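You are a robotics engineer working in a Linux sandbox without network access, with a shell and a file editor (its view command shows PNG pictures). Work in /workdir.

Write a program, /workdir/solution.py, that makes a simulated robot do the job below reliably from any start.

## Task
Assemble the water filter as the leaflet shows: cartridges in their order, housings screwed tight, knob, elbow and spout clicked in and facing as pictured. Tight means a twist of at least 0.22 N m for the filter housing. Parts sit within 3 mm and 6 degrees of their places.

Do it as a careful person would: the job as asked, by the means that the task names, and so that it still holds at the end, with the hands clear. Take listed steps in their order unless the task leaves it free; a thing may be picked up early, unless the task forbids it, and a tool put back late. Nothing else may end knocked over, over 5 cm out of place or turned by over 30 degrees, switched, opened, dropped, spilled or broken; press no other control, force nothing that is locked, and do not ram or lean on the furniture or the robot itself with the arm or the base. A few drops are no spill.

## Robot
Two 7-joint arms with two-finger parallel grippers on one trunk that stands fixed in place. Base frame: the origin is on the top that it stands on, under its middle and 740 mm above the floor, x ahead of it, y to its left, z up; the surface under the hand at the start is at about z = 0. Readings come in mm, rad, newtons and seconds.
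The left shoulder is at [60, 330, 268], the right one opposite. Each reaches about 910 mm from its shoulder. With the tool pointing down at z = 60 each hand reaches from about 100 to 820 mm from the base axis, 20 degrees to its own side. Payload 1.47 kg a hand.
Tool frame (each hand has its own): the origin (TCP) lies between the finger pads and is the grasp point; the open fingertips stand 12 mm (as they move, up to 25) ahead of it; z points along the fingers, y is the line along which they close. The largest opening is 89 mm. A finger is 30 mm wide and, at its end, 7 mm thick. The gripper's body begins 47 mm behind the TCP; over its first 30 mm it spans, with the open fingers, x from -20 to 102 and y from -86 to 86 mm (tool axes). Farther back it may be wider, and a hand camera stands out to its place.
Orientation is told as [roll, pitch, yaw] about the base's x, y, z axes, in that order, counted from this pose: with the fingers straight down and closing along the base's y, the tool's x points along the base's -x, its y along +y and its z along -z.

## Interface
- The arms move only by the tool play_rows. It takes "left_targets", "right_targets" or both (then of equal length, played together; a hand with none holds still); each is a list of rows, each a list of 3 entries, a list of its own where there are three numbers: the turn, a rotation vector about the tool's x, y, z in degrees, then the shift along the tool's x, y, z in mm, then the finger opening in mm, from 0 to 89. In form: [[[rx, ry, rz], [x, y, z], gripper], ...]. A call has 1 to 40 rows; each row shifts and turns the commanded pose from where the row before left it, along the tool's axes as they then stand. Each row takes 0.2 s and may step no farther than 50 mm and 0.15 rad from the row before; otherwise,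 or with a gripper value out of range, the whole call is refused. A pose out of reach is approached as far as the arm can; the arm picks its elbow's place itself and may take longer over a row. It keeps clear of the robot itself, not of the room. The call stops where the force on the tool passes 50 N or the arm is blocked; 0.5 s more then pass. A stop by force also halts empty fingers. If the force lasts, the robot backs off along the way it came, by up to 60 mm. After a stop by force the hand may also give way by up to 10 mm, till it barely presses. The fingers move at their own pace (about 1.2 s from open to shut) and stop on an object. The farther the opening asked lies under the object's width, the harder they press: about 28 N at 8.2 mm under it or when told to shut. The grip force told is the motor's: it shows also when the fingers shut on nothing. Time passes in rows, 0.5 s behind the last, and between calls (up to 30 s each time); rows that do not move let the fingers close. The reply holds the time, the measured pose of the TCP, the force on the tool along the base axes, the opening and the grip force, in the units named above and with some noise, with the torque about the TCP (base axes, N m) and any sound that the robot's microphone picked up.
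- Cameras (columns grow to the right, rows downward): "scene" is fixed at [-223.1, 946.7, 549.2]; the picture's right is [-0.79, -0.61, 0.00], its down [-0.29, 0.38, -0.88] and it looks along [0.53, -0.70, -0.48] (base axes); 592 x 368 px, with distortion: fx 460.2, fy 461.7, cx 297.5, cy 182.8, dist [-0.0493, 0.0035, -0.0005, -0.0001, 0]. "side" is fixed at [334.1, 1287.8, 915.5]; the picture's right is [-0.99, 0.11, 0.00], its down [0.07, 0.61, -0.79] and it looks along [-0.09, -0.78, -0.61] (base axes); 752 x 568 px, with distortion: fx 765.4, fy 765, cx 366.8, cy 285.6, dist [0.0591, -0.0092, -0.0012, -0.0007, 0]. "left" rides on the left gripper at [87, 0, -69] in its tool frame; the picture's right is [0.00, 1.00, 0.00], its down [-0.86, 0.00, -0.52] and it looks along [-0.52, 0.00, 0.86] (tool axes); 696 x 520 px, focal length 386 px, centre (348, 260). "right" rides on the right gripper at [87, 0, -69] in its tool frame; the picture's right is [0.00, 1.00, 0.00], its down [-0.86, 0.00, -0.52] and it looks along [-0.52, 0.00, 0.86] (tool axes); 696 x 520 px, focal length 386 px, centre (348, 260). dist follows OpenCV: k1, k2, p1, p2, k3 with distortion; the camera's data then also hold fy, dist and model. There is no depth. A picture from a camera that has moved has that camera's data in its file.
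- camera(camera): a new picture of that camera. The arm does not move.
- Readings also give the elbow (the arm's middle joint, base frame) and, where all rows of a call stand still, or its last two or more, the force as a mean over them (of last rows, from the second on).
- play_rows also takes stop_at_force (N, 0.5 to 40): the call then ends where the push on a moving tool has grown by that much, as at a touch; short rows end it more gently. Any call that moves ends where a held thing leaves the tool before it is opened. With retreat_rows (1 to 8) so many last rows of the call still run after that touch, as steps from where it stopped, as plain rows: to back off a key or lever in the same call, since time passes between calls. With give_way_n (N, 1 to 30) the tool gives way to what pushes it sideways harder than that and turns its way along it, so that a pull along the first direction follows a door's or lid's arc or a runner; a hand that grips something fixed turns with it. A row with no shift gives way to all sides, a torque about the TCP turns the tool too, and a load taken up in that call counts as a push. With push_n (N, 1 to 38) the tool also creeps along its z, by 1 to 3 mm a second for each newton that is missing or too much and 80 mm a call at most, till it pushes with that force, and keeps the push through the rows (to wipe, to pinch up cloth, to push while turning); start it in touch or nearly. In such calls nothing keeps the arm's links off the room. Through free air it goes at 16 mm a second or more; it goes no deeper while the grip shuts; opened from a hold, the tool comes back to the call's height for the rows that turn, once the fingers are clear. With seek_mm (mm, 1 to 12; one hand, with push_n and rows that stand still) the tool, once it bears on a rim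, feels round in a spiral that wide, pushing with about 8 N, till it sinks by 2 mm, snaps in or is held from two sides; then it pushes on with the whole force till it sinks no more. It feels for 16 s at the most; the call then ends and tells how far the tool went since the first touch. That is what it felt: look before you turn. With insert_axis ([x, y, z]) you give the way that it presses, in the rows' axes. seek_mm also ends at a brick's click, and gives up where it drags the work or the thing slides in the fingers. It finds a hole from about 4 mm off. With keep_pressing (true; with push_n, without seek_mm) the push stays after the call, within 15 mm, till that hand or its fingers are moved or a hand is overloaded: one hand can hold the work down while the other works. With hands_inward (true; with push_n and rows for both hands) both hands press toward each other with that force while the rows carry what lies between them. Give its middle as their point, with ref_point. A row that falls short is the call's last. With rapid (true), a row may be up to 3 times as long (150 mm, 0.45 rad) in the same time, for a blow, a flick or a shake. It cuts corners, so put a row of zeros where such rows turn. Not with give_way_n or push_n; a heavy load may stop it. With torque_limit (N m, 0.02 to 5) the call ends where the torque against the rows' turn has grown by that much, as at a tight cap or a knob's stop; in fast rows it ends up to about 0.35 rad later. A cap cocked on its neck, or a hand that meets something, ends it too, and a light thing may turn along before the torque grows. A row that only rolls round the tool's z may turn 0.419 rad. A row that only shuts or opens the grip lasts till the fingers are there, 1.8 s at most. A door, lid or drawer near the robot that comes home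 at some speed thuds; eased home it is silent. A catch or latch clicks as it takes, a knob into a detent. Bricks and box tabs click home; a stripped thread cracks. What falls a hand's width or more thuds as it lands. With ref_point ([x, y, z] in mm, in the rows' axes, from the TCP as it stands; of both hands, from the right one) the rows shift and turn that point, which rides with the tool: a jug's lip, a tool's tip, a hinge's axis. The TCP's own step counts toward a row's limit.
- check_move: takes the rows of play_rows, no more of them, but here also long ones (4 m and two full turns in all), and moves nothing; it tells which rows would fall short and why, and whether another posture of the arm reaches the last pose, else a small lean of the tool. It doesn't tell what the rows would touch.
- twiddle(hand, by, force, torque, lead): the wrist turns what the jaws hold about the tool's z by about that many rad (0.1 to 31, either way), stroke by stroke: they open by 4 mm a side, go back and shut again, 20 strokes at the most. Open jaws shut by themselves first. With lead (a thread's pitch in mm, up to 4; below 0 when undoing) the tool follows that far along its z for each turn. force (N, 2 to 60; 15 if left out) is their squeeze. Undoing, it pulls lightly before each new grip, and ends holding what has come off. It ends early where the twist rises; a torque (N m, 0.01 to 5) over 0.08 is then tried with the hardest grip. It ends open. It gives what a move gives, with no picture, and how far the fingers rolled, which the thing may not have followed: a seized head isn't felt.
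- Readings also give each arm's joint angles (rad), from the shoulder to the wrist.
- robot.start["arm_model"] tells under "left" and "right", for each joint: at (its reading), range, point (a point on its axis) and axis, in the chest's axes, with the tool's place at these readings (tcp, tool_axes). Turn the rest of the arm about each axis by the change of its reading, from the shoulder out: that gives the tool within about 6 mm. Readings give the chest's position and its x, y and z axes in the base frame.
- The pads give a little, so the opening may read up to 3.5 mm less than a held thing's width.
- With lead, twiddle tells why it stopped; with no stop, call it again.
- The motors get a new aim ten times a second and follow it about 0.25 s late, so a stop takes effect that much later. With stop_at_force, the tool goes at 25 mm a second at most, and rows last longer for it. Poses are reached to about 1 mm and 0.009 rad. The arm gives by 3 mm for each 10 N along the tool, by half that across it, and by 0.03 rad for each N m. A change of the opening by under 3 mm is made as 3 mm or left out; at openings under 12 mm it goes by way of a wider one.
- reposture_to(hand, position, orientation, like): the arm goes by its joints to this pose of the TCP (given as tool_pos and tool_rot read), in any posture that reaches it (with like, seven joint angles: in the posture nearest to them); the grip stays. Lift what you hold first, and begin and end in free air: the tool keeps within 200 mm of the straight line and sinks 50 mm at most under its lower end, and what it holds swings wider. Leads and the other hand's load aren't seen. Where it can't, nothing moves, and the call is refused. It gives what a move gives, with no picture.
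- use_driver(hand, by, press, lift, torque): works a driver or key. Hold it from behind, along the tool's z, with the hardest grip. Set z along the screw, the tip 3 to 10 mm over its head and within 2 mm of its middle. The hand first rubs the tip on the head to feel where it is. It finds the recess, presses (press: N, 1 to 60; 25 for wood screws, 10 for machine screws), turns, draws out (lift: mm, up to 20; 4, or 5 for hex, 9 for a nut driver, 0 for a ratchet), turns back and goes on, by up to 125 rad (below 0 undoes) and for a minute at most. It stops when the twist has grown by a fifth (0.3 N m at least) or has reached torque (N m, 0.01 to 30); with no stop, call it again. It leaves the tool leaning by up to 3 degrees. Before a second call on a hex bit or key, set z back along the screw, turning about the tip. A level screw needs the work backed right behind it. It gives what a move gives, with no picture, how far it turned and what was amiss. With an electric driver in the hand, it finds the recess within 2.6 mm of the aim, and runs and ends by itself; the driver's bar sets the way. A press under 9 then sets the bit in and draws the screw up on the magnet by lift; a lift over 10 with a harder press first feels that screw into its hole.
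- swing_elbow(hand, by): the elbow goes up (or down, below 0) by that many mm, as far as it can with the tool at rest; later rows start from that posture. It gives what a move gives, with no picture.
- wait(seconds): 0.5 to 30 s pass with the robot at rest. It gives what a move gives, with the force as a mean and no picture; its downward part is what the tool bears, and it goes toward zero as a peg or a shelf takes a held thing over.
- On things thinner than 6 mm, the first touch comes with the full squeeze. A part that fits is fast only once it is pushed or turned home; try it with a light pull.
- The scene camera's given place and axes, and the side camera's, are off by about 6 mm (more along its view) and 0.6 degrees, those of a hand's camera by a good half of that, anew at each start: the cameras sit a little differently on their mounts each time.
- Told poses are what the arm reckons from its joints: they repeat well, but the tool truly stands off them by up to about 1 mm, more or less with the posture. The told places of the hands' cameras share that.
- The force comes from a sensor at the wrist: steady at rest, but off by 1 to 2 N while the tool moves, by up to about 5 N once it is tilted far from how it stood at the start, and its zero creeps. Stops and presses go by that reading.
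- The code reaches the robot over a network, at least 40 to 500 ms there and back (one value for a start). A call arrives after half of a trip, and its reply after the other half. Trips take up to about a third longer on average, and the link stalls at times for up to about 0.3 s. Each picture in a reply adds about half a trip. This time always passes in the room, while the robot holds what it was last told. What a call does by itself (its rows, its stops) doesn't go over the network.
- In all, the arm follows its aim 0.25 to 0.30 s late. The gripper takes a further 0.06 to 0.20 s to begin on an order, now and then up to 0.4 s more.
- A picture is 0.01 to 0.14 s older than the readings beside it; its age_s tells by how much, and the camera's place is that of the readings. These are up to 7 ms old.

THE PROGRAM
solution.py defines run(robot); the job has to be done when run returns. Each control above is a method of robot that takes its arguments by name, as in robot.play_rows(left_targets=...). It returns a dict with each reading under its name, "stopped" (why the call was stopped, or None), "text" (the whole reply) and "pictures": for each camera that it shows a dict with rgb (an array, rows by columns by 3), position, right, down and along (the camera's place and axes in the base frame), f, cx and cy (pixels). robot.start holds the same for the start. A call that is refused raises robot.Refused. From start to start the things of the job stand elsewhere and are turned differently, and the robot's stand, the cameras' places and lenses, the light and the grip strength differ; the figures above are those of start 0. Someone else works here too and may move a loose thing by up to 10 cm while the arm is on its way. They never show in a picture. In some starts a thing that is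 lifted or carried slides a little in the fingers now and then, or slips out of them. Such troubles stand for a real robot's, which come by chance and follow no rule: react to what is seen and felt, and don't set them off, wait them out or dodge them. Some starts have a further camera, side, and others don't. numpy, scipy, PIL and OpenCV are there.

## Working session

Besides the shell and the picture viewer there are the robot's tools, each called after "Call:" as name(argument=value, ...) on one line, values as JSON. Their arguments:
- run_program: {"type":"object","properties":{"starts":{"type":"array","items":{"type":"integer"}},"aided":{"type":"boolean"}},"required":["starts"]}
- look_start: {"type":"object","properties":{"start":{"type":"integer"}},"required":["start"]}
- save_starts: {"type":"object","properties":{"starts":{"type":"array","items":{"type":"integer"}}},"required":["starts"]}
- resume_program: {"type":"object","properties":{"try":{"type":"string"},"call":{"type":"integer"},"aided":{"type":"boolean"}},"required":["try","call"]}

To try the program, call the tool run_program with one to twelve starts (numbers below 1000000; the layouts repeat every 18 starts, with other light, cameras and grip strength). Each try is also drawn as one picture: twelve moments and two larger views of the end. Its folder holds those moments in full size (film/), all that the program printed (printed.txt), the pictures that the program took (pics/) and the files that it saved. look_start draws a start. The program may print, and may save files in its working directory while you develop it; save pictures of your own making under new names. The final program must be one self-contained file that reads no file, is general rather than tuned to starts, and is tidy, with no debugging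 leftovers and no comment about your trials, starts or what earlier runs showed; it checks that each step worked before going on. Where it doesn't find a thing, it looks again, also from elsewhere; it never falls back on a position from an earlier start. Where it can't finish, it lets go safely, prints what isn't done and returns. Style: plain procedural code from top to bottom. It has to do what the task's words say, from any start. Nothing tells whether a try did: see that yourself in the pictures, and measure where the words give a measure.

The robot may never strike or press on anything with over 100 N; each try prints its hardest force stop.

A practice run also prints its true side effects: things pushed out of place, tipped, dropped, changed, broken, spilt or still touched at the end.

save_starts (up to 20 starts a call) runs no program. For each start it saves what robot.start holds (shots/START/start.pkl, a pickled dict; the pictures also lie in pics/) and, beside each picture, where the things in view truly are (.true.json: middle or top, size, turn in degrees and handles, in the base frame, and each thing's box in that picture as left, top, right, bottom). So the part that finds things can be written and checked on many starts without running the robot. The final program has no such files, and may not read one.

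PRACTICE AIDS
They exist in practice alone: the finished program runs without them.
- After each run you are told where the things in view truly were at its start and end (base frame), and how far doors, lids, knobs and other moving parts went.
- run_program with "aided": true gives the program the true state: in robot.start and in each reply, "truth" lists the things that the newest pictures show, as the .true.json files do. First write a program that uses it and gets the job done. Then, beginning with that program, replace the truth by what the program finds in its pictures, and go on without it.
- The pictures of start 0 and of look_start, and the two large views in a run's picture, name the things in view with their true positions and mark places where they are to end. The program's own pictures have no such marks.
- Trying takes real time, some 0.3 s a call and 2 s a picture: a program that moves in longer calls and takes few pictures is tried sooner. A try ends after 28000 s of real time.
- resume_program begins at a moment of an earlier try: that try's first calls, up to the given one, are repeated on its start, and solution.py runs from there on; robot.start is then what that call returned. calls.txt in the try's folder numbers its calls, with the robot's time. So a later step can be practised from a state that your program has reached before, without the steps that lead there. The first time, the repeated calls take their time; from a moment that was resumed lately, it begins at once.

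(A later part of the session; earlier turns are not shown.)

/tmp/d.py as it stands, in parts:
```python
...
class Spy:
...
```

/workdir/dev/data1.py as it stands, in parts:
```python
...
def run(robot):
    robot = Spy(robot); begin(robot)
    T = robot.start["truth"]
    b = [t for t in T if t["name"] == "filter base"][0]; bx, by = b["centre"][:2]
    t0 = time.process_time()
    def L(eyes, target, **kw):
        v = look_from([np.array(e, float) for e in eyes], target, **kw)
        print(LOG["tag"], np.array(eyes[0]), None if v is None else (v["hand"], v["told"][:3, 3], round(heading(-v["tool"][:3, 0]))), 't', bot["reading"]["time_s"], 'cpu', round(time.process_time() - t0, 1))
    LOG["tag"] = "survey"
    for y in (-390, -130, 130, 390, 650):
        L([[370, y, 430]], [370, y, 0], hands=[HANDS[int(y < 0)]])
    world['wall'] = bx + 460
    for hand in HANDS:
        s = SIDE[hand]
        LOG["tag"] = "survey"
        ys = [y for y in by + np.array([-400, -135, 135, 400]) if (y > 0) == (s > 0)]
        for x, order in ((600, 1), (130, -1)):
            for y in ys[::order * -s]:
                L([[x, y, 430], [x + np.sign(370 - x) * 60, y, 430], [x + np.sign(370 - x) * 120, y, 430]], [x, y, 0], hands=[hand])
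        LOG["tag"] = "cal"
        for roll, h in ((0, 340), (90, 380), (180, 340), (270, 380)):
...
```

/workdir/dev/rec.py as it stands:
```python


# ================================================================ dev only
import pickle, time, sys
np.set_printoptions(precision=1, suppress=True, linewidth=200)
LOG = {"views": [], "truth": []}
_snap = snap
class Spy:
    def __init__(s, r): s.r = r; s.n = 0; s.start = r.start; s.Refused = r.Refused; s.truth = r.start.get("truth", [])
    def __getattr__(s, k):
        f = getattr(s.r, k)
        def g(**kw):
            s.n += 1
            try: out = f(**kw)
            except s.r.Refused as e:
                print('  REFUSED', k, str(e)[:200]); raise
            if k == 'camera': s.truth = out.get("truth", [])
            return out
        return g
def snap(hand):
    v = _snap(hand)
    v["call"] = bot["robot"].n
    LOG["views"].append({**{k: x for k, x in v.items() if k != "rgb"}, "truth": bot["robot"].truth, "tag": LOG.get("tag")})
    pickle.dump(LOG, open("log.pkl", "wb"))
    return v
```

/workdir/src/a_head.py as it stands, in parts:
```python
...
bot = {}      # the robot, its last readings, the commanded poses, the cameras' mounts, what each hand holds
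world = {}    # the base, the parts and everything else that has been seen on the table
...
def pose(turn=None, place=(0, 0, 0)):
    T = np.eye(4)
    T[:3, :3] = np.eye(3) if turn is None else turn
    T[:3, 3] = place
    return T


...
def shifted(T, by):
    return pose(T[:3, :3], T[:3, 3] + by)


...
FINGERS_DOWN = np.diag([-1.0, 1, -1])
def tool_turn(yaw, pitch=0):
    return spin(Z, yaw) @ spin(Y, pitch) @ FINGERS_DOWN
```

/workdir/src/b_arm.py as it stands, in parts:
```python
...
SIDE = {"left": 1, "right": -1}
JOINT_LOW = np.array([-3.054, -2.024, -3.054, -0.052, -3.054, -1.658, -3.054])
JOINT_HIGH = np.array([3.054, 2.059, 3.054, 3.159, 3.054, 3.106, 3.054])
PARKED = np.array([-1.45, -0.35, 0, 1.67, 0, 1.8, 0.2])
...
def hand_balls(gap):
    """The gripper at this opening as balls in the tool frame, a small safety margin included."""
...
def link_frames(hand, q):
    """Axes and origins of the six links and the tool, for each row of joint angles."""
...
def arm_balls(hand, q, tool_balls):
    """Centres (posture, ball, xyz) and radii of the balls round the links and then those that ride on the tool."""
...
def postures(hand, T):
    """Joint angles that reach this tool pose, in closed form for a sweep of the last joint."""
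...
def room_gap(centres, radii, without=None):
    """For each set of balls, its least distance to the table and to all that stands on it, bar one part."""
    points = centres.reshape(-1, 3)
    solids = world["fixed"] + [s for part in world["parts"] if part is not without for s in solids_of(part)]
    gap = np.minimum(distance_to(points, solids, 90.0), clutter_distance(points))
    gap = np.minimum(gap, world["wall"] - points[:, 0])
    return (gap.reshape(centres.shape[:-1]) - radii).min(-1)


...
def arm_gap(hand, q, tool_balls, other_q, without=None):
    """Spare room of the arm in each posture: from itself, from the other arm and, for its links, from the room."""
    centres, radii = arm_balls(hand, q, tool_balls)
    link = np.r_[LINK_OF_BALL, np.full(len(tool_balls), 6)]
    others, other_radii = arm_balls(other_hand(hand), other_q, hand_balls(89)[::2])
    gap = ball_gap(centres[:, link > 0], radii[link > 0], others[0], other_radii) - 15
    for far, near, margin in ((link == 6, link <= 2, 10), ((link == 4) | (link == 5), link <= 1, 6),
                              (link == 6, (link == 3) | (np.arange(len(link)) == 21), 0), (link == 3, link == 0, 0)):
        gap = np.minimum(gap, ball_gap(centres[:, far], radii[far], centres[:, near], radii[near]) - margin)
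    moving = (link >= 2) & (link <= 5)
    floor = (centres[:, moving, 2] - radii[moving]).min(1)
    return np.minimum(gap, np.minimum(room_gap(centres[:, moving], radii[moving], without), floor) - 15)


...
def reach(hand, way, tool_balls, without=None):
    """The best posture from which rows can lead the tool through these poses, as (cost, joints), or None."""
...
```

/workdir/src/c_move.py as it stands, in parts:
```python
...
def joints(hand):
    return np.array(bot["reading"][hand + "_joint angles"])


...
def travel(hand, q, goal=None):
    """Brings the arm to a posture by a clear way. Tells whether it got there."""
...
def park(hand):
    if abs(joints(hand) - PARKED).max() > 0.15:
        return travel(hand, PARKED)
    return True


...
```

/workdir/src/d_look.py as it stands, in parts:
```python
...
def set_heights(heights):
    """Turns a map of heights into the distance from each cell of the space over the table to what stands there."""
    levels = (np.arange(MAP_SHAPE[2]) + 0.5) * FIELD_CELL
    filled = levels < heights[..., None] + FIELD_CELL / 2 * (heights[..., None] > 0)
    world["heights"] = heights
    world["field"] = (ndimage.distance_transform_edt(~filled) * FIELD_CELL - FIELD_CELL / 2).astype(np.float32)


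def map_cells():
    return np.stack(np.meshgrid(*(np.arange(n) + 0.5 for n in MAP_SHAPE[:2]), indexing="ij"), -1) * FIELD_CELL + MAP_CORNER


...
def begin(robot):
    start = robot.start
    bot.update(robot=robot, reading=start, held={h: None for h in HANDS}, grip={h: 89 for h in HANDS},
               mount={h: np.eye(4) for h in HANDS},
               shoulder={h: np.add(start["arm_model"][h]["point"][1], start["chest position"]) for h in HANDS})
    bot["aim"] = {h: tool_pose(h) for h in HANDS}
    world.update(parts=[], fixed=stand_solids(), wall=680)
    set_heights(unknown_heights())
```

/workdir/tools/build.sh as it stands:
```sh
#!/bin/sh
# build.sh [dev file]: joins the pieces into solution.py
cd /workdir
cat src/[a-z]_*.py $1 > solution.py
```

Call:
run_program(starts=[0,7], aided=true)

```text
start 0: the program ran to its end; ended at 172 s after 134 calls; force stops 0; side effects: none; picture: runs/013_start0/film.png
truly, at the start (base frame, mm): filter base middle [245.0, 195.0, 29.0], turned -90.0 degrees; sealing ring middle [87.0, 475.0, 13.0], turned 89.0 degrees; sediment cartridge middle [324.0, 412.0, 43.0], turned 39.0 degrees; cartridge cap middle [412.0, 353.0, 6.0], turned 79.0 degrees; sealing ring middle [170.0, 474.0, 13.0], turned 89.0 degrees; carbon cartridge middle [420.0, 601.0, 43.0], turned -13.0 degrees; cartridge cap middle [135.0, 229.0, 6.0], turned -2.0 degrees; sealing ring middle [253.0, 473.0, 13.0], turned 89.0 degrees; mineral cartridge middle [16.0, 472.0, 43.0], turned 65.0 degrees; cartridge cap middle [387.0, 287.0, 6.0], turned -178.0 degrees; drip cup middle [366.0, 12.0, 10.0], turned 165.0 degrees; filter housing middle [416.0, 147.0, 26.0], turned 124.0 degrees; filter housing middle [488.0, -121.0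, 26.0], turned -112.0 degrees; filter housing middle [71.0, -108.0, 26.0], turned -42.0 degrees; filter spout middle [327.0, -146.0, 88.0], turned -94.0 degrees; inlet elbow middle [353.0, 134.0, 8.0], turned 112.0 degrees
truly, at the end (base frame, mm): filter base middle [245.0, 195.0, 29.0], turned -90.0 degrees; sealing ring middle [87.0, 475.0, 13.0], turned 89.0 degrees; sediment cartridge middle [324.0, 412.0, 43.0], turned 39.0 degrees; cartridge cap middle [412.0, 353.0, 6.0], turned 79.0 degrees; sealing ring middle [170.0, 474.0, 13.0], turned 89.0 degrees; carbon cartridge middle [420.0, 601.0, 43.0], turned -13.0 degrees; cartridge cap middle [135.0, 229.0, 6.0], turned -2.0 degrees; sealing ring middle [253.0, 473.0, 13.0], turned 89.0 degrees; mineral cartridge middle [16.0, 472.0, 43.0], turned 65.0 degrees; cartridge cap middle [387.0, 287.0, 6.0], turned -178.0 degrees; drip cup middle [366.0, 12.0, 10.0], turned 165.0 degrees; filter housing middle [416.0, 147.0, 26.0], turned 124.0 degrees; filter housing middle [488.0, -121.0, 26.0], turned -112.0 degrees; filter housing middle [71.0, -108.0, 26.0], turned -42.0 degrees; filter spout middle [327.0, -146.0, 88.0], turned -94.0 degrees; inlet elbow middle [353.0, 134.0, 8.0], turned 112.0 degrees

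start 7: the program crashed; ended at 16 s after 10 calls; force stops 1, the hardest at 55 N; side effects: none; picture: runs/013_start7/film.png
truly, at the start (base frame, mm): filter base middle [295.0, 345.0, 29.0], turned -90.0 degrees; sealing ring middle [205.0, 642.0, 13.0], turned 90.0 degrees; sediment cartridge middle [446.0, 728.0, 43.0], turned -179.0 degrees; cartridge cap middle [533.0, 674.0, 6.0], turned -86.0 degrees; sealing ring middle [288.0, 642.0, 13.0], turned 90.0 degrees; carbon cartridge middle [109.0, 670.0, 43.0], turned -136.0 degrees; cartridge cap middle [181.0, 476.0, 6.0], turned -28.0 degrees; sealing ring middle [371.0, 642.0, 13.0], turned 90.0 degrees; mineral cartridge middle [347.0, 756.0, 43.0], turned -53.0 degrees; cartridge cap middle [449.0, 546.0, 6.0], turned 1.0 degrees; drip cup middle [169.0, 185.0, 10.0], turned 87.0 degrees; filter housing middle [128.0, -22.0, 26.0], turned 133.0 degrees; filter housing middle [54.0, 175.0, 26.0], turned 134.0 degrees; filter housing middle [439.0, 396.0, 26.0], turned -31.0 degrees; filter spout middle [388.0, 88.0, 88.0], turned -77.0 degrees; inlet elbow middle [481.0, 123.0, 8.0], turned 45.0 degrees
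truly, at the end (base frame, mm): filter base middle [295.0, 345.0, 29.0], turned -90.0 degrees; sealing ring middle [205.0, 642.0, 13.0], turned 90.0 degrees; sediment cartridge middle [446.0, 728.0, 43.0], turned -179.0 degrees; cartridge cap middle [533.0, 674.0, 6.0], turned -86.0 degrees; sealing ring middle [288.0, 642.0, 13.0], turned 90.0 degrees; carbon cartridge middle [109.0, 670.0, 43.0], turned -136.0 degrees; cartridge cap middle [181.0, 476.0, 6.0], turned -28.0 degrees; sealing ring middle [371.0, 642.0, 13.0], turned 90.0 degrees; mineral cartridge middle [347.0, 756.0, 43.0], turned -53.0 degrees; cartridge cap middle [449.0, 546.0, 6.0], turned 1.0 degrees; drip cup middle [169.0, 185.0, 10.0], turned 87.0 degrees; filter housing middle [128.0, -22.0, 26.0], turned 133.0 degrees; filter housing middle [54.0, 175.0, 26.0], turned 134.0 degrees; filter housing middle [439.0, 396.0, 26.0], turned -31.0 degrees; filter spout middle [388.0, 88.0, 88.0], turned -77.0 degrees; inlet elbow middle [481.0, 123.0, 8.0], turned 45.0 degrees
survey [ 370 -390  430] ('right', array([ 370.5, -389.7,  430.1]), -90) t 7.2 cpu 0.1
survey [ 370 -130  430] ('right', array([ 370. , -129.6,  430.1]), 0) t 10.2 cpu 0.1
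Traceback (most recent call last):
  File "solution.py", line 570, in run
    L([[370, y, 430]], [370, y, 0], hands=[HANDS[int(y < 0)]])
    ~^^^^^^^^^^^^^^^^^^^^^^^^^^^^^^^^^^^^^^^^^^^^^^^^^^^^^^^^^
  File "solution.py", line 566, in L
    v = look_from([np.array(e, float) for e in eyes], target, **kw)
  File "solution.py", line 500, in look_from
    if bring(hand, q, goal):
       ~~~~~^^^^^^^^^^^^^^^
  File "solution.py", line 467, in bring
    if not park(other_hand(hand)) and not (park(hand) and park(other_hand(hand))):
           ~~~~^^^^^^^^^^^^^^^^^^
  File "solution.py", line 461, in park
    return travel(hand, PARKED)
  File "solution.py", line 447, in travel
    swing(hand, q, goal)
    ~~~~~^^^^^^^^^^^^^^^
  File "solution.py", line 428, in swing
    return swing(hand, q, goal)
  File "solution.py", line 436, in swing
    raise Trouble(f"the {hand} arm was stopped: {bot['reading']['stopped']}")
<run_path>.Trouble: the right arm was stopped: stopped (right hand): the force on the tool passed its limit at 55 N (the readings are from after the stop); the commanded pose is now the measured one
```

View /workdir/runs/013_start7/film.png

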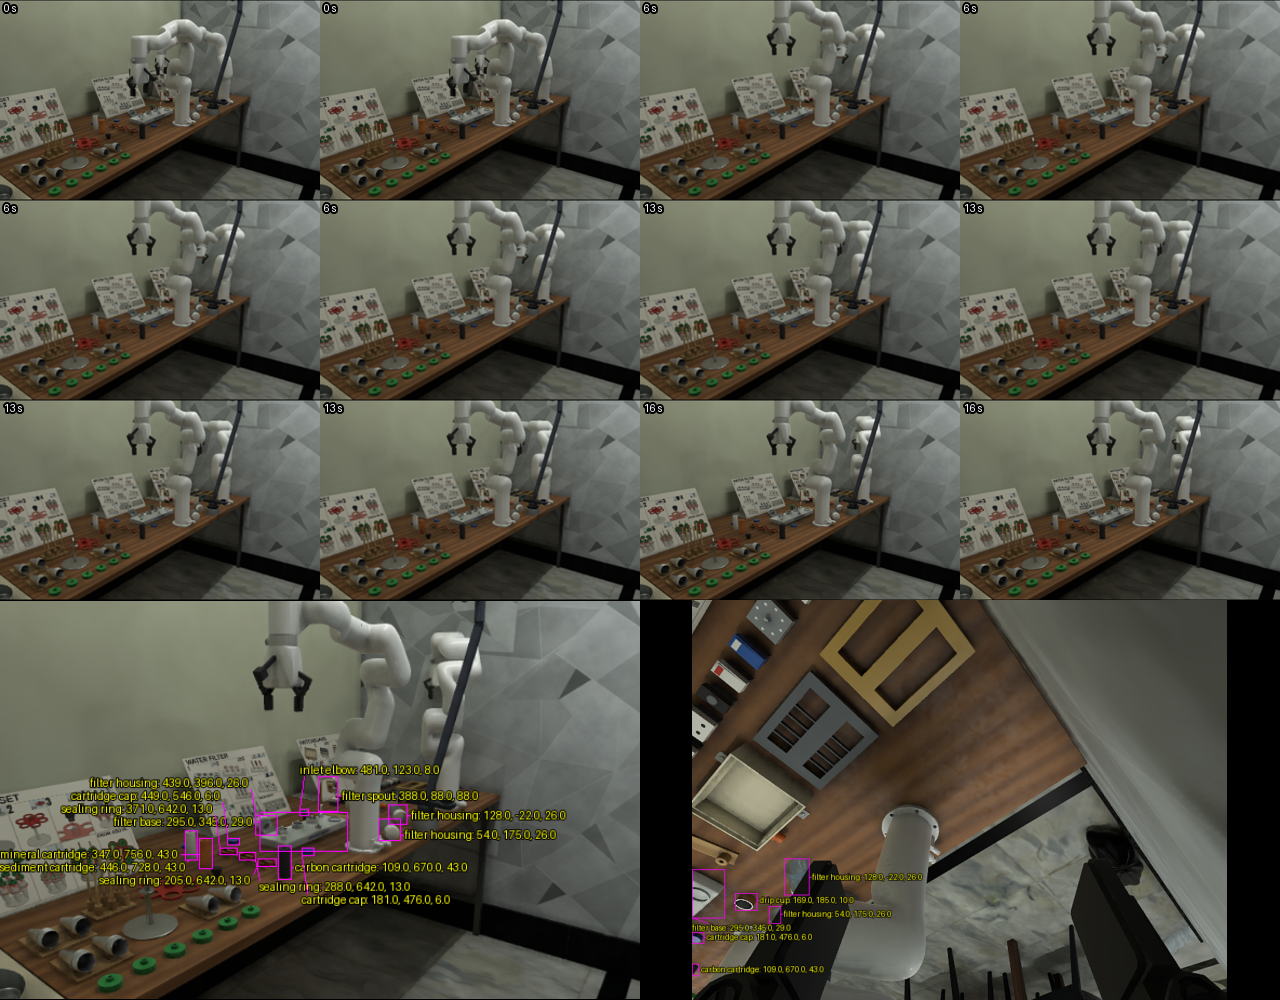

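```bash
cd /workdir; cat runs/013_start7/calls.txt; head -50 runs/013_start0/printed.txt | cut -c1-200; tail -1 runs/013_start7/pics/*9_right.json
```

```text
1 2.6 s reposture_to
2 4.7 s reposture_to
3 6.2 s reposture_to
4 7.2 s play_rows
5 7.5 s camera
6 9.2 s reposture_to
7 10.2 s play_rows
8 10.5 s camera
9 13.2 s reposture_to
10 15.4 s reposture_to
survey [ 370 -390  430] ('right', array([ 369.7, -390.7,  429.8]), -90) t 7.9 cpu 0.1
survey [ 370 -130  430] ('right', array([ 370.3, -130. ,  430.1]), 0) t 12.4 cpu 0.1
survey [370 130 430] ('left', array([370. , 130. , 430.3]), 135) t 21.9 cpu 0.2
survey [370 390 430] ('left', array([369.8, 390.3, 430.5]), -180) t 24.9 cpu 0.2
survey [370 650 430] ('left', array([370.2, 649.9, 430.1]), -135) t 27.9 cpu 0.2
survey [600. 595. 430.] ('left', array([600. , 595. , 430.2]), -135) t 32.4 cpu 0.3
survey [600. 330. 430.] ('left', array([600.2, 329.1, 430.4]), -180) t 35.5 cpu 0.3
survey [600.  60. 430.] ('left', array([600.1,  59.7, 429.8]), 135) t 40.0 cpu 0.3
survey [130.  60. 430.] ('left', array([130.4,  60.4, 430.1]), 45) t 43.6 cpu 0.4
survey [130. 330. 430.] ('left', array([130.3, 329.6, 429.8]), 45) t 46.9 cpu 0.4
survey [130. 595. 430.] ('left', array([129.9, 594.8, 430.3]), 135) t 51.8 cpu 0.5
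cal [245. 195. 340.] ('left', array([245.5, 194.8, 340.7]), 20) t 55.9 cpu 0.5
cal [245. 195. 380.] ('left', array([245.5, 194.4, 380.4]), -110) t 64.8 cpu 0.6
cal [245. 195. 340.] ('left', array([244.7, 194.9, 340.3]), -160) t 67.8 cpu 0.6
cal [245. 195. 380.] ('left', array([245.5, 195.8, 380.5]), 90) t 74.4 cpu 0.6
survey [ 600. -205.  430.] ('right', array([ 599.4, -205.8,  430.1]), 180) t 82.4 cpu 0.7
survey [ 130. -205.  430.] ('right', array([ 130.9, -205.8,  429.8]), -45) t 88.6 cpu 0.7
cal [245. 195. 340.] ('right', array([245.7, 194.6, 340.2]), -20) t 92.7 cpu 0.8
cal [245. 195. 380.] ('right', array([244.5, 194.5, 379.9]), -70) t 95.8 cpu 0.8
  REFUSED reposture_to it found no way there; nothing moved
  REFUSED reposture_to it found no way there; nothing moved
  REFUSED reposture_to it found no way there; nothing moved
  REFUSED reposture_to it found no way there; nothing moved
  REFUSED reposture_to it found no way there; nothing moved
cal [245. 195. 340.] ('right', array([305. , 115. , 340.1]), 157) t 106.2 cpu 0.9
cal [245. 195. 380.] ('right', array([245.5, 115.2, 379.8]), 72) t 112.3 cpu 0.9
filter spout [ 327. -146.  235.] right True t 116.4 cpu 1.1
filter housing [ 488. -121.  121.] right True t 120.8 cpu 1.2
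filter housing [  71. -108.  121.] right True t 124.3 cpu 1.3
drip cup [366.  12.  90.] right True t 127.9 cpu 1.3
inlet elbow [353. 134.  87.] right True t 130.7 cpu 1.4
filter housing [416. 147. 121.] right True t 133.3 cpu 1.5
filter base [245. 195. 128.] right True t 137.6 cpu 1.6
  REFUSED reposture_to it found no way there; nothing moved
  REFUSED reposture_to it found no way there; nothing moved
  REFUSED reposture_to it found no way there; nothing moved
  REFUSED reposture_to it found no way there; nothing moved
cartridge cap [135. 229.  81.] left False t 152.9 cpu 1.7
sediment cartridge [324. 412. 155.] left True t 158.4 cpu 1.7
  REFUSED reposture_to it found no way there; nothing moved
  REFUSED reposture_to it found no way there; nothing moved
  REFUSED reposture_to it found no way there; nothing moved
  REFUSED reposture_to it found no way there; nothing moved
  REFUSED reposture_to it found no way there; nothing moved
  REFUSED reposture_to it found no way there; nothing moved
mineral cartridge [ 16. 472. 155.] left False t 163.7 cpu 1.9
sealing ring [253. 473.  86.] left True t 166.8 cpu 1.9
carbon cartridge [420. 601. 155.] left True t 171.4 cpu 2.0
                                                                                                                                                                                                        
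{"position": [370.0, -129.6, 430.1], "right": [-0.0039, 1.0, 0.0007], "down": [1.0, 0.0039, 0.0012], "along": [0.0012, 0.0007, -1.0], "f": 385.8, "cx": 348.0, "cy": 260.0, "age_s": 0.102}
```

```bash
cd /workdir; python - <<'E'
s=open('src/b_arm.py').read()
s=s.replace('''    gap = np.minimum(gap, world["wall"] - points[:, 0])
''','''    gap = np.minimum(gap, np.minimum(points[:, :2] - world["walls"][0], world["walls"][1] - points[:, :2]).min(1))
''')
open('src/b_arm.py','w').write(s)
s=open('src/d_look.py').read()
s=s.replace("wall=680)","walls=np.array([[-400.0, -560], [680, 560]]))")
open('src/d_look.py','w').write(s)
s=open('dev/data1.py').read()
s=s.replace("    world['wall'] = bx + 460\n","")
s=s.replace("    t0 = time.process_time()\n","    t0 = time.process_time()\n    world['walls'][:] = [[-400, max(by - 930, -900)], [bx + 460, 1000]]\n")
open('dev/data1.py','w').write(s)
E
cat > tools/t6.py <<'E'
import numpy as np, pickle
np.set_printoptions(precision=2,suppress=True,linewidth=200)
exec(open('src/a_head.py').read()+open('src/b_arm.py').read()+open('src/c_move.py').read())
bot['shoulder']={'left':np.array([60,330,267.9]),'right':np.array([60,-330,267.9])}
for p in ((220,430,500),(240,440,480),(200,420,540),(260,430,480)):
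  for yaw in (-150,):
    Q=postures('left',pose(tool_turn(yaw),p)); 
    if len(Q):
        k=np.argmin(Q[:,2]**2+Q[:,4]**2); c,r=arm_balls('left',Q[k],hand_balls(89)); print(p,yaw,Q[k],link_frames('left',Q[k])[1][0,3:5].ravel(),(c[0]-r[:,None]).min(0),(c[0]+r[:,None]).max(0))
E
python tools/t6.py
```

```text
(220, 430, 500) -150 [-0.5  -0.73 -0.02  1.83 -0.02  2.05 -0.  ] [-78.15 256.29 521.05 154.18 392.   746.7 ] [-161.12  165.84    0.9 ] [323.34 519.45 804.7 ]
(240, 440, 480) -150 [-0.5  -0.71 -0.02  1.89 -0.01  1.96 -0.  ] [-73.55 257.71 523.92 174.18 402.   726.7 ] [-156.69  166.48    0.9 ] [343.34 529.45 784.7 ]
(200, 420, 540) -150 [-0.64 -0.69  0.02  1.65  0.02  2.18 -0.09] [-56.77 241.87 527.13 137.74 376.41 786.7 ] [-146.4   165.95    0.9 ] [303.34 509.45 844.7 ]
(260, 430, 480) -150 [-0.41 -0.68 -0.02  1.87 -0.02  1.95  0.09] [-71.41 274.06 529.07 191.12 397.88 726.7 ] [-148.69  169.93    0.9 ] [363.34 519.45 784.7 ]
```

```bash
cd /workdir; sed -i 's/^PARKED = .*/PARKED = np.array([-0.55, -0.7, 0, 1.8, 0, 2.04, 0])/' src/b_arm.py
cat > dev/probe1.py <<'E'
def solids_of(part): return part["solids"]
def run(robot):
    robot = Spy(robot); begin(robot)
    world['walls'][:] = [[-400, -700], [700, 1000]]
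    c = map_cells()
    set_heights(np.where(c[..., 0] > 480, 280, 0))
    park('right'); park('left')
    P = [(135, 229), (16, 472), (159, 344), (114, 432), (40, 162), (110,142)]
    import os
    k = int(os.getcwd().split('start')[-1]) // 18
    for x, y in P[k::3]:
        for yaw in range(0, 360, 45):
            G = pose(tool_turn(yaw), [x, y, 150]); low = shifted(G, -100 * Z)
            f = reach('left', [G], hand_balls(50)); f2 = reach('left', [G, low], hand_balls(50))
            Q = postures('left', G)
            gp = arm_gap('left', Q, hand_balls(50), PARKED).max() if len(Q) else None
            print((x, y), yaw, 'n', len(Q), 'best gap', gp, 'cost', f and round(f[0], 1), f2 and round(f2[0], 1), f and np.round(f[1], 2).tolist())
            if not len(Q): continue
            q = (f2 or f or (0, Q[arm_gap('left', Q, hand_balls(50), PARKED).argmax()]))[1]
            def chk(goal):
                s = bot['aim']['left']
                rv = Rotation.from_matrix(s[:3, :3].T @ goal[:3, :3]).as_rotvec(); sh = s[:3, :3].T @ (goal[:3, 3] - s[:3, 3])
                return robot.check_move(left_targets=[[np.degrees(rv).tolist(), sh.tolist(), 50.]])['text'].replace('\n', ' ')[:400]
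            print('    chk', chk(G))
            if gp < -15: continue
            try:
                ang = Rotation.from_matrix(G[:3, :3] @ FINGERS_DOWN).as_euler("xyz")
                ok = travel('left', q, G)
                print('    travel', ok, np.round(joints('left'), 2).tolist())
                if ok: print('    down', chk(low))
            except Trouble as e: print('    TROUBLE', e)
            print('    park', park('left'))
    print(' ' * 3000)
E
cat dev/rec.py dev/probe1.py > /tmp/d.py; tools/build.sh /tmp/d.py; python -c "import solution"
```

```text
(no output)
```

Call:
run_program(starts=[0,18,36], aided=true)

```text
start 0: the program ran to its end; ended at 151 s after 114 calls; force stops 0; side effects: none; picture: runs/014_start0/film.png
truly, at the start (base frame, mm): filter base middle [245.0, 195.0, 29.0], turned -90.0 degrees; sealing ring middle [87.0, 475.0, 13.0], turned 89.0 degrees; sediment cartridge middle [324.0, 412.0, 43.0], turned 39.0 degrees; cartridge cap middle [412.0, 353.0, 6.0], turned 79.0 degrees; sealing ring middle [170.0, 474.0, 13.0], turned 89.0 degrees; carbon cartridge middle [420.0, 601.0, 43.0], turned -13.0 degrees; cartridge cap middle [135.0, 229.0, 6.0], turned -2.0 degrees; sealing ring middle [253.0, 473.0, 13.0], turned 89.0 degrees; mineral cartridge middle [16.0, 472.0, 43.0], turned 65.0 degrees; cartridge cap middle [387.0, 287.0, 6.0], turned -178.0 degrees; drip cup middle [366.0, 12.0, 10.0], turned 165.0 degrees; filter housing middle [416.0, 147.0, 26.0], turned 124.0 degrees; filter housing middle [488.0, -121.0, 26.0], turned -112.0 degrees; filter housing middle [71.0, -108.0, 26.0], turned -42.0 degrees; filter spout middle [327.0, -146.0, 88.0], turned -94.0 degrees; inlet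 elbow middle [353.0, 134.0, 8.0], turned 112.0 degrees
truly, at the end (base frame, mm): filter base middle [245.0, 195.0, 29.0], turned -90.0 degrees; sealing ring middle [87.0, 475.0, 13.0], turned 89.0 degrees; sediment cartridge middle [324.0, 412.0, 43.0], turned 39.0 degrees; cartridge cap middle [412.0, 353.0, 6.0], turned 79.0 degrees; sealing ring middle [170.0, 474.0, 13.0], turned 89.0 degrees; carbon cartridge middle [420.0, 601.0, 43.0], turned -13.0 degrees; cartridge cap middle [135.0, 229.0, 6.0], turned -2.0 degrees; sealing ring middle [253.0, 473.0, 13.0], turned 89.0 degrees; mineral cartridge middle [16.0, 472.0, 43.0], turned 65.0 degrees; cartridge cap middle [387.0, 287.0, 6.0], turned -178.0 degrees; drip cup middle [366.0, 12.0, 10.0], turned 165.0 degrees; filter housing middle [416.0, 147.0, 26.0], turned 124.0 degrees; filter housing middle [488.0, -121.0, 26.0], turned -112.0 degrees; filter housing middle [71.0, -108.0, 26.0], turned -42.0 degrees; filter spout middle [327.0, -146.0, 88.0], turned -94.0 degrees; inlet elbow middle [353.0, 134.0, 8.0], turned 112.0 degrees

start 18: the program ran to its end; ended at 213 s after 98 calls; force stops 0; side effects: none; picture: runs/014_start18/film.png
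truly, at the start (base frame, mm): filter base middle [245.0, 195.0, 29.0], turned -90.0 degrees; sealing ring middle [87.0, 475.0, 13.0], turned 89.0 degrees; sediment cartridge middle [324.0, 412.0, 43.0], turned 39.0 degrees; cartridge cap middle [412.0, 352.0, 6.0], turned 79.0 degrees; sealing ring middle [170.0, 474.0, 13.0], turned 89.0 degrees; carbon cartridge middle [420.0, 600.0, 43.0], turned -13.0 degrees; cartridge cap middle [135.0, 229.0, 6.0], turned -2.0 degrees; sealing ring middle [253.0, 473.0, 13.0], turned 89.0 degrees; mineral cartridge middle [16.0, 472.0, 43.0], turned 65.0 degrees; cartridge cap middle [387.0, 287.0, 6.0], turned -178.0 degrees; drip cup middle [366.0, 12.0, 10.0], turned 165.0 degrees; filter housing middle [416.0, 146.0, 26.0], turned 124.0 degrees; filter housing middle [488.0, -121.0, 26.0], turned -112.0 degrees; filter housing middle [71.0, -108.0, 26.0], turned -42.0 degrees; filter spout middle [327.0, -146.0, 88.0], turned -94.0 degrees; inlet elbow middle [354.0, 134.0, 8.0], turned 112.0 degrees
truly, at the end (base frame, mm): filter base middle [245.0, 195.0, 29.0], turned -90.0 degrees; sealing ring middle [87.0, 475.0, 13.0], turned 89.0 degrees; sediment cartridge middle [324.0, 412.0, 43.0], turned 39.0 degrees; cartridge cap middle [412.0, 352.0, 6.0], turned 79.0 degrees; sealing ring middle [170.0, 474.0, 13.0], turned 89.0 degrees; carbon cartridge middle [420.0, 600.0, 43.0], turned -13.0 degrees; cartridge cap middle [135.0, 229.0, 6.0], turned -2.0 degrees; sealing ring middle [253.0, 473.0, 13.0], turned 89.0 degrees; mineral cartridge middle [16.0, 472.0, 43.0], turned 65.0 degrees; cartridge cap middle [387.0, 287.0, 6.0], turned -178.0 degrees; drip cup middle [366.0, 12.0, 10.0], turned 165.0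 degrees; filter housing middle [416.0, 146.0, 26.0], turned 124.0 degrees; filter housing middle [488.0, -121.0, 26.0], turned -112.0 degrees; filter housing middle [71.0, -108.0, 26.0], turned -42.0 degrees; filter spout middle [327.0, -146.0, 88.0], turned -94.0 degrees; inlet elbow middle [354.0, 134.0, 8.0], turned 112.0 degrees

start 36: the program ran to its end; ended at 56 s after 42 calls; force stops 0; side effects: none; picture: runs/014_start36/film.png
truly, at the start (base frame, mm): filter base middle [245.0, 195.0, 29.0], turned -90.0 degrees; sealing ring middle [87.0, 475.0, 13.0], turned 89.0 degrees; sediment cartridge middle [324.0, 412.0, 43.0], turned 39.0 degrees; cartridge cap middle [412.0, 353.0, 6.0], turned 79.0 degrees; sealing ring middle [170.0, 474.0, 13.0], turned 89.0 degrees; carbon cartridge middle [420.0, 601.0, 43.0], turned -13.0 degrees; cartridge cap middle [135.0, 229.0, 6.0], turned -2.0 degrees; sealing ring middle [253.0, 473.0, 13.0], turned 89.0 degrees; mineral cartridge middle [16.0, 472.0, 43.0], turned 65.0 degrees; cartridge cap middle [387.0, 287.0, 6.0], turned -178.0 degrees; drip cup middle [366.0, 12.0, 10.0], turned 165.0 degrees; filter housing middle [416.0, 147.0, 26.0], turned 124.0 degrees; filter housing middle [488.0, -121.0, 26.0], turned -112.0 degrees; filter housing middle [71.0, -108.0, 26.0], turned -42.0 degrees; filter spout middle [327.0, -146.0, 88.0], turned -94.0 degrees; inlet elbow middle [353.0, 134.0, 8.0], turned 112.0 degrees
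truly, at the end (base frame, mm): filter base middle [245.0, 195.0, 29.0], turned -90.0 degrees; sealing ring middle [87.0, 475.0, 13.0], turned 89.0 degrees; sediment cartridge middle [324.0, 412.0, 43.0], turned 39.0 degrees; cartridge cap middle [412.0, 353.0, 6.0], turned 79.0 degrees; sealing ring middle [170.0, 474.0, 13.0], turned 89.0 degrees; carbon cartridge middle [420.0, 601.0, 43.0], turned -13.0 degrees; cartridge cap middle [135.0, 229.0, 6.0], turned -2.0 degrees; sealing ring middle [253.0, 473.0, 13.0], turned 89.0 degrees; mineral cartridge middle [16.0, 472.0, 43.0], turned 65.0 degrees; cartridge cap middle [387.0, 287.0, 6.0], turned -178.0 degrees; drip cup middle [366.0, 12.0, 10.0], turned 165.0 degrees; filter housing middle [416.0, 147.0, 26.0], turned 124.0 degrees; filter housing middle [488.0, -121.0, 26.0], turned -112.0 degrees; filter housing middle [71.0, -108.0, 26.0], turned -42.0 degrees; filter spout middle [327.0, -146.0, 88.0], turned -94.0 degrees; inlet elbow middle [353.0, 134.0, 8.0], turned 112.0 degrees
```

```bash
cd /workdir; cat runs/014_start*/printed.txt | cut -c1-330 | sed 's/  REFUSED.*/R/' | grep -v "park True" | uniq -c | cut -c6-
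```

```text
 1 (135, 229) 0 n 72 best gap 7.829208313749874 cost 6.0 6.6 [1.69, -1.8, -0.6, 3.09, -0.61, 1.85, -1.48]
 1     chk left hand would fall short: row 1 (row 1: the arm would meet the robot's body; short by 128.0 mm and 0.785 rad; no clear posture reaches the last pose from here; it does with the tool turned by [0.524, 0.0, 0.0] rad about the base axes)
 5 R
 1     travel False [1.26, -0.53, -0.41, 1.99, 0.89, -0.96, -1.0]
 1 (135, 229) 45 n 65 best gap -7.989960125953914 cost 6.2 None [1.69, -1.8, -0.6, 3.09, -0.61, 1.85, -0.7]
 1     chk left hand would fall short: row 1 (row 1: the arm would meet the robot's body; short by 166.0 mm and 1.152 rad; no clear posture reaches the last pose from here; it does with the tool turned by [0.0, 0.524, 0.0] rad about the base axes)
 7 R
 1     travel False [0.25, -1.02, -0.44, 1.84, -0.56, 2.19, -0.26]
 1 (135, 229) 90 n 65 best gap 5.170160028683895 cost 6.2 7.6 [1.69, -1.8, -0.6, 3.09, -0.61, 1.85, 0.09]
 1     chk left hand would fall short: row 1 (row 1: the arm would meet the robot's body; short by 91.0 mm and 0.454 rad; another posture of the arm reaches the last pose)
 1     travel True [2.17, -0.94, -0.65, 2.88, 2.57, -1.16, -2.71]
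 1     down every row is in reach
 1 (135, 229) 135 n 73 best gap -5.017378052317184 cost None None None
 1     chk left hand would fall short: row 1 (row 1: the arm would meet the robot's body; short by 98.0 mm and 0.314 rad; another posture of the arm reaches the last pose)
 1     travel False [-0.53, -0.7, -0.01, 1.8, -0.01, 2.04, 0.02]
 1 (135, 229) 180 n 67 best gap 7.829208313749874 cost 6.0 6.6 [1.69, -1.8, -0.6, 3.09, -0.61, 1.85, 1.66]
 1     chk left hand would fall short: row 1 (row 1: the arm would meet the robot's body; short by 103.0 mm and 0.14 rad; another posture of the arm reaches the last pose)
 1     travel True [1.82, -0.75, -0.5, 2.84, 2.75, -1.02, -1.49]
 1     down left hand would fall short: row 1 (row 1: the arm would meet the robot's body; short by 65.0 mm and 0.0 rad; no clear posture reaches the last pose from here)
 1 (135, 229) 225 n 71 best gap -7.989960125953914 cost 6.5 None [1.69, -1.8, -0.6, 3.09, -0.61, 1.85, 2.44]
 1     chk left hand would fall short: row 1 (row 1: the arm would meet the robot's body; short by 163.0 mm and 0.087 rad; no clear posture reaches the last pose from here; it does with the tool turned by [0.367, 0.367, 0.0] rad about the base axes)
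 8 R
 1     travel False [1.38, -1.25, 0.05, 1.94, -0.58, 2.25, 1.72]
 1 (135, 229) 270 n 71 best gap -7.2051415580693 cost None None None
 1     chk left hand would fall short: row 1 (row 1: the arm would meet the robot's body; short by 175.0 mm and 0.419 rad; no clear posture reaches the last pose from here; it does with the tool turned by [0.0, 0.262, 0.0] rad about the base axes)
 1     travel False [-0.52, -0.7, -0.01, 1.8, -0.01, 2.04, 0.01]
 1 (135, 229) 315 n 75 best gap -40.59727561350299 cost None None None
 1     chk left hand would fall short: row 1 (row 1: the arm would meet the robot's body; short by 180.0 mm and 0.785 rad; no clear posture reaches the last pose from here; it does with the tool turned by [0.367, 0.367, 0.0] rad about the base axes)
 1 (114, 432) 0 n 69 best gap -8.812164936595018 cost None None None
 1     chk left hand would fall short: row 1 (row 1: the arm would meet the robot's body; short by 106.0 mm and 0.733 rad; no clear posture reaches the last pose from here)
 6 R
 1     travel False [0.83, 0.58, -2.21, 2.32, -2.45, -0.49, -1.41]
 1 (114, 432) 45 n 69 best gap -41.10998369250218 cost None None None
 1     chk left hand would fall short: row 1 (row 1: the arm would meet the robot's body; short by 91.0 mm and 0.698 rad; no clear posture reaches the last pose from here)
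 1 (114, 432) 90 n 69 best gap -26.930731018894022 cost None None None
 1     chk left hand would fall short: row 1 (row 1: the arm would meet the robot's body; short by 99.0 mm and 0.559 rad; no clear posture reaches the last pose from here; it does with the tool turned by [-0.367, 0.367, 0.0] rad about the base axes)
 1 (114, 432) 135 n 67 best gap -15.55074754229399 cost None None None
 1     chk left hand would fall short: row 1 (row 1: the arm would meet the robot's body; short by 112.0 mm and 0.401 rad; no clear posture reaches the last pose from here)
 1 (114, 432) 180 n 62 best gap -8.81216493659548 cost None None None
 1     chk left hand would fall short: row 1 (row 1: the arm would meet the robot's body; short by 39.0 mm and 0.052 rad; no clear posture reaches the last pose from here)
 6 R
 1     travel False [0.87, 0.67, -2.33, 2.23, -2.18, -0.7, 1.55]
 1 (114, 432) 225 n 63 best gap -13.314884693533386 cost None None None
 1     chk left hand would fall short: row 1 (row 1: the arm would meet the robot's body; short by 61.0 mm and 0.052 rad; no clear posture reaches the last pose from here; it does with the tool turned by [-0.192, -0.192, 0.0] rad about the base axes)
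 5 R
 1     travel False [1.24, 0.79, -2.86, 2.28, -2.94, -1.63, 2.24]
 1 (114, 432) 270 n 59 best gap -9.198792279338733 cost None None None
 1     chk left hand would fall short: row 1 (row 1: the arm would meet the robot's body; short by 41.0 mm and 0.105 rad; no clear posture reaches the last pose from here; it does with the tool turned by [0.0, 0.262, 0.0] rad about the base axes)
 4 R
 1     travel False [0.6, 0.68, -1.96, 2.34, -1.84, -0.47, 1.92]
 1 (114, 432) 315 n 59 best gap -15.55074754229399 cost None None None
 1     chk left hand would fall short: row 1 (row 1: the arm would meet the robot's body; short by 86.0 mm and 0.419 rad; no clear posture reaches the last pose from here)
 1                                                                                                                                                                                                                                                                                                                                           
 1 (16, 472) 0 n 83 best gap 16.630144420507676 cost 3.3 4.3 [-0.62, -0.85, -0.73, 2.81, 2.55, -1.11, -0.87]
 1     chk left hand would fall short: row 1 (row 1: the arm would meet the robot's body; short by 64.0 mm and 0.401 rad; another posture of the arm reaches the last pose)
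 1     travel True [-0.61, -0.85, -0.74, 2.81, 2.54, -1.12, -0.86]
 1     down every row is in reach
 1 (16, 472) 45 n 87 best gap 22.191243762022538 cost 3.2 3.7 [-0.62, -0.85, -0.73, 2.81, 2.55, -1.11, -0.09]
 1     chk left hand would fall short: row 1 (row 1: the arm would meet the robot's body; short by 124.0 mm and 0.873 rad; another posture of the arm reaches the last pose)
 1     travel True [-0.63, -0.84, -0.73, 2.81, 2.55, -1.11, -0.09]
 1     down every row is in reach
 1 (16, 472) 90 n 87 best gap -12.965216735246102 cost None None None
 1     chk left hand would fall short: row 1 (row 1: the arm would meet the robot's body; short by 105.0 mm and 0.524 rad; no clear posture reaches the last pose from here; it does with the tool turned by [0.0, -0.262, 0.0] rad about the base axes)
 8 R
 1     travel False [-0.56, -0.34, 0.0, 1.05, 0.0, 2.42, -0.0]
 1 (16, 472) 135 n 83 best gap -1.2610835174074282 cost None None None
 1     chk left hand would fall short: row 1 (row 1: the arm would meet the robot's body; short by 127.0 mm and 0.401 rad; no clear posture reaches the last pose from here; it does with the tool turned by [-0.192, -0.192, 0.0] rad about the base axes)
 1     travel False [-0.55, -0.7, 0.0, 1.8, 0.0, 2.04, 0.0]
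 1 (16, 472) 180 n 91 best gap 16.630144420507676 cost 3.4 4.5 [-0.97, -1.75, -0.73, 3.03, -0.75, 1.83, -1.05]
 1     chk left hand would fall short: row 1 (row 1: the arm would meet the robot's body; short by 114.0 mm and 0.157 rad; another posture of the arm reaches the last pose)
 1     travel True [-0.68, -0.81, -0.71, 2.8, 2.58, -1.08, 2.21]
 1     down every row is in reach
 1 (16, 472) 225 n 81 best gap 22.191243762022538 cost 3.3 4.5 [-0.97, -1.75, -0.73, 3.03, -0.75, 1.83, -0.26]
 1     chk every row is in reach
 1     travel True [-1.01, -0.63, -0.55, 2.76, 2.76, -0.97, 2.68]
 1     down every row is in reach
 1 (16, 472) 270 n 85 best gap 19.525826605320745 cost 3.9 4.2 [-0.97, -1.75, -0.73, 3.03, -0.75, 1.83, 0.52]
 1     chk every row is in reach
 1     travel True [-0.59, -0.88, -0.74, 2.82, 2.52, -1.13, -2.4]
 1     down every row is in reach
 1 (16, 472) 315 n 81 best gap 23.222658778316116 cost 3.6 3.7 [-0.54, -0.91, -0.77, 2.82, 2.5, -1.16, -1.57]
 1     chk every row is in reach
 1     travel True [-0.6, -0.86, -0.74, 2.81, 2.54, -1.12, -1.62]
 1     down every row is in reach
 1 (40, 162) 0 n 96 best gap 27.0 cost 2.6 None [1.47, -1.24, 0.24, 3.07, 0.23, 1.32, -1.66]
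 1     chk left hand would fall short: row 1 (row 1: the arm would meet the robot's body; short by 233.0 mm and 1.239 rad; another posture of the arm reaches the last pose)
 1     travel True [1.48, -1.25, 0.23, 3.07, 0.22, 1.31, -1.65]
 1     down every row is in reach
 1 (40, 162) 45 n 93 best gap 27.0 cost 2.5 None [1.47, -1.24, 0.24, 3.07, 0.23, 1.32, -0.87]
 1     chk left hand would fall short: row 1 (row 1: the arm would meet the robot's body; short by 104.0 mm and 0.611 rad; another posture of the arm reaches the last pose)
 1     travel True [1.47, -1.25, 0.23, 3.07, 0.23, 1.32, -0.87]
 1     down every row is in reach
 1 (40, 162) 90 n 101 best gap 27.0 cost 2.4 None [1.37, -1.27, 0.33, 3.06, 0.33, 1.34, -0.17]
 1     chk left hand would fall short: row 1 (row 1: the arm would meet the robot's body; short by 117.0 mm and 0.506 rad; another posture of the arm reaches the last pose)
 1     travel True [1.37, -1.27, 0.34, 3.06, 0.33, 1.34, -0.18]
 1     down every row is in reach
 1 (40, 162) 135 n 93 best gap 27.0 cost 2.4 None [1.37, -1.27, 0.33, 3.06, 0.33, 1.34, 0.61]
 1     chk left hand would fall short: row 1 (row 1: the arm would meet the robot's body; short by 238.0 mm and 0.663 rad; another posture of the arm reaches the last pose)
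 1     travel True [1.36, -1.27, 0.34, 3.06, 0.34, 1.34, 0.6]
 1     down every row is in reach
 1 (40, 162) 180 n 102 best gap 27.0 cost 2.5 None [1.37, -1.27, 0.33, 3.06, 0.33, 1.34, 1.4]
 1     chk left hand would fall short: row 1 (row 1: the arm would meet the robot's body; short by 235.0 mm and 0.279 rad; another posture of the arm reaches the last pose)
 1     travel True [1.35, -1.28, 0.36, 3.06, 0.35, 1.35, 1.38]
 1     down every row is in reach
 1 (40, 162) 225 n 93 best gap 27.0 cost 2.7 None [1.37, -1.27, 0.33, 3.06, 0.33, 1.34, 2.18]
 1     chk left hand would fall short: row 1 (row 1: the arm would meet the robot's body; short by 242.0 mm and 0.105 rad; another posture of the arm reaches the last pose)
 1     travel True [1.34, -1.27, 0.37, 3.06, 0.36, 1.35, 2.15]
 1     down left hand would fall short: row 1 (row 1: joint 4, 7 at its end (1 is at the shoulder); short by 38.0 mm and 0.0 rad; another posture of the arm reaches the last pose)
 1 (40, 162) 270 n 96 best gap -0.2119701844649029 cost None None None
 1     chk left hand would fall short: row 1 (row 1: the arm would meet the robot's body; short by 251.0 mm and 0.524 rad; another posture of the arm reaches the last pose)
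 1     travel False [-0.56, -0.7, 0.0, 1.8, 0.0, 2.04, -0.01]
 1 (40, 162) 315 n 93 best gap 27.0 cost 2.7 None [1.56, -1.23, 0.14, 3.07, 0.13, 1.3, -2.36]
 1     chk left hand would fall short: row 1 (row 1: the arm would meet the robot's body; short by 258.0 mm and 0.96 rad; another posture of the arm reaches the last pose)
 1     travel True [1.58, -1.23, 0.12, 3.08, 0.12, 1.3, -2.34]
 1     down every row is in reach
 1                                                                                                                                                                                                                                                                                                                                           
 1 (159, 344) 0 n 70 best gap -61.267111427387135 cost None None None
 1     chk left hand would fall short: row 1 (row 1: the arm would meet the robot's body; short by 87.0 mm and 0.611 rad; no clear posture reaches the last pose from here)
 1 (159, 344) 45 n 70 best gap -22.743082438210564 cost None None None
 1     chk left hand would fall short: row 1 (row 1: the arm would meet the robot's body; short by 111.0 mm and 0.873 rad; no clear posture reaches the last pose from here)
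 1 (159, 344) 90 n 62 best gap -33.06489373328994 cost None None None
 1     chk left hand would fall short: row 1 (row 1: the arm would meet the robot's body; short by 121.0 mm and 0.681 rad; no clear posture reaches the last pose from here)
 1 (159, 344) 135 n 60 best gap -17.34405060781816 cost None None None
 1     chk left hand would fall short: row 1 (row 1: the arm would meet the robot's body; short by 79.0 mm and 0.297 rad; no clear posture reaches the last pose from here)
 1 (159, 344) 180 n 68 best gap -30.75091837423136 cost None None None
 1     chk left hand would fall short: row 1 (row 1: the arm would meet the robot's body; short by 70.0 mm and 0.105 rad; no clear posture reaches the last pose from here; it does with the tool turned by [-0.192, 0.192, 0.0] rad about the base axes)
 1 (159, 344) 225 n 60 best gap -19.374120269888394 cost None None None
 1     chk left hand would fall short: row 1 (row 1: the arm would meet the robot's body; short by 68.0 mm and 0.052 rad; no clear posture reaches the last pose from here)
 1 (159, 344) 270 n 60 best gap -33.064893733289196 cost None None None
 1     chk left hand would fall short: row 1 (row 1: the arm would meet the robot's body; short by 102.0 mm and 0.279 rad; no clear posture reaches the last pose from here)
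 1 (159, 344) 315 n 70 best gap -17.34405060781816 cost None None None
 1     chk left hand would fall short: row 1 (row 1: the arm would meet the robot's body; short by 114.0 mm and 0.559 rad; no clear posture reaches the last pose from here)
 1 (110, 142) 0 n 101 best gap 27.0 cost 2.0 None [0.9, -1.12, 0.43, 3.0, 0.41, 1.24, -2.18]
 1     chk left hand would fall short: row 1 (row 1: the arm would meet the robot's body; short by 140.0 mm and 0.768 rad; another posture of the arm reaches the last pose)
 1     travel True [0.94, -1.1, 0.39, 3.0, 0.37, 1.23, -2.15]
 1     down every row is in reach
 1 (110, 142) 45 n 91 best gap 27.0 cost 1.8 None [0.8, -1.16, 0.53, 2.99, 0.5, 1.29, -1.48]
 1     chk every row is in reach
 1     travel True [0.82, -1.14, 0.5, 2.99, 0.47, 1.27, -1.46]
 1     down every row is in reach
 1 (110, 142) 90 n 95 best gap 27.0 cost 1.7 None [0.8, -1.16, 0.53, 2.99, 0.5, 1.29, -0.7]
 1     chk every row is in reach
 1     travel True [0.82, -1.15, 0.51, 3.0, 0.48, 1.28, -0.68]
 1     down every row is in reach
 1 (110, 142) 135 n 91 best gap 27.0 cost 1.7 None [0.8, -1.16, 0.53, 2.99, 0.5, 1.29, 0.09]
 1     chk every row is in reach
 1     travel True [0.8, -1.15, 0.52, 2.99, 0.49, 1.28, 0.09]
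 1     down every row is in reach
 1 (110, 142) 180 n 91 best gap 27.0 cost 1.7 None [0.8, -1.16, 0.53, 2.99, 0.5, 1.29, 0.87]
 1     chk every row is in reach
 1     travel True [0.79, -1.16, 0.52, 3.0, 0.5, 1.29, 0.87]
 1     down every row is in reach
 1 (110, 142) 225 n 94 best gap 27.0 cost 1.8 None [0.8, -1.16, 0.53, 2.99, 0.5, 1.29, 1.66]
 1     chk left hand would fall short: row 1 (row 1: the arm would meet the robot's body; short by 166.0 mm and 0.087 rad; another posture of the arm reaches the last pose)
 1     travel True [0.79, -1.16, 0.53, 2.99, 0.51, 1.29, 1.65]
 1     down every row is in reach
 1 (110, 142) 270 n 92 best gap 27.0 cost 2.0 None [0.8, -1.16, 0.53, 2.99, 0.5, 1.29, 2.44]
 1     chk left hand would fall short: row 1 (row 1: the arm would meet the robot's body; short by 148.0 mm and 0.332 rad; another posture of the arm reaches the last pose)
 1     travel True [0.79, -1.16, 0.53, 2.99, 0.5, 1.29, 2.44]
 1     down left hand would fall short: row 1 (row 1: joint 4, 7 at its end (1 is at the shoulder); short by 21.0 mm and 0.0 rad; another posture of the arm reaches the last pose)
 1 (110, 142) 315 n 91 best gap 27.0 cost 2.2 None [1.1, -1.06, 0.22, 3.02, 0.21, 1.18, -2.79]
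 1     chk left hand would fall short: row 1 (row 1: the arm would meet the robot's body; short by 128.0 mm and 0.489 rad; another posture of the arm reaches the last pose)
 1     travel True [1.12, -1.06, 0.22, 3.02, 0.2, 1.18, -2.79]
 1     down every row is in reach
 1                                                                                                                                                                                                                                                                                                                                           
```

```bash
cd /workdir; sed -i 's/^JOINT_LOW = np.array(\[-3.054, -2.024,/JOINT_LOW = np.array([-3.054, -1.5,/' src/b_arm.py
sed -i 's/((link == 6, link <= 2, 10)/((link == 6, link <= 2, 20)/' src/b_arm.py
cat dev/rec.py dev/data1.py > /tmp/d.py; tools/build.sh /tmp/d.py; python -c "import solution"
```

```text
(no output)
```

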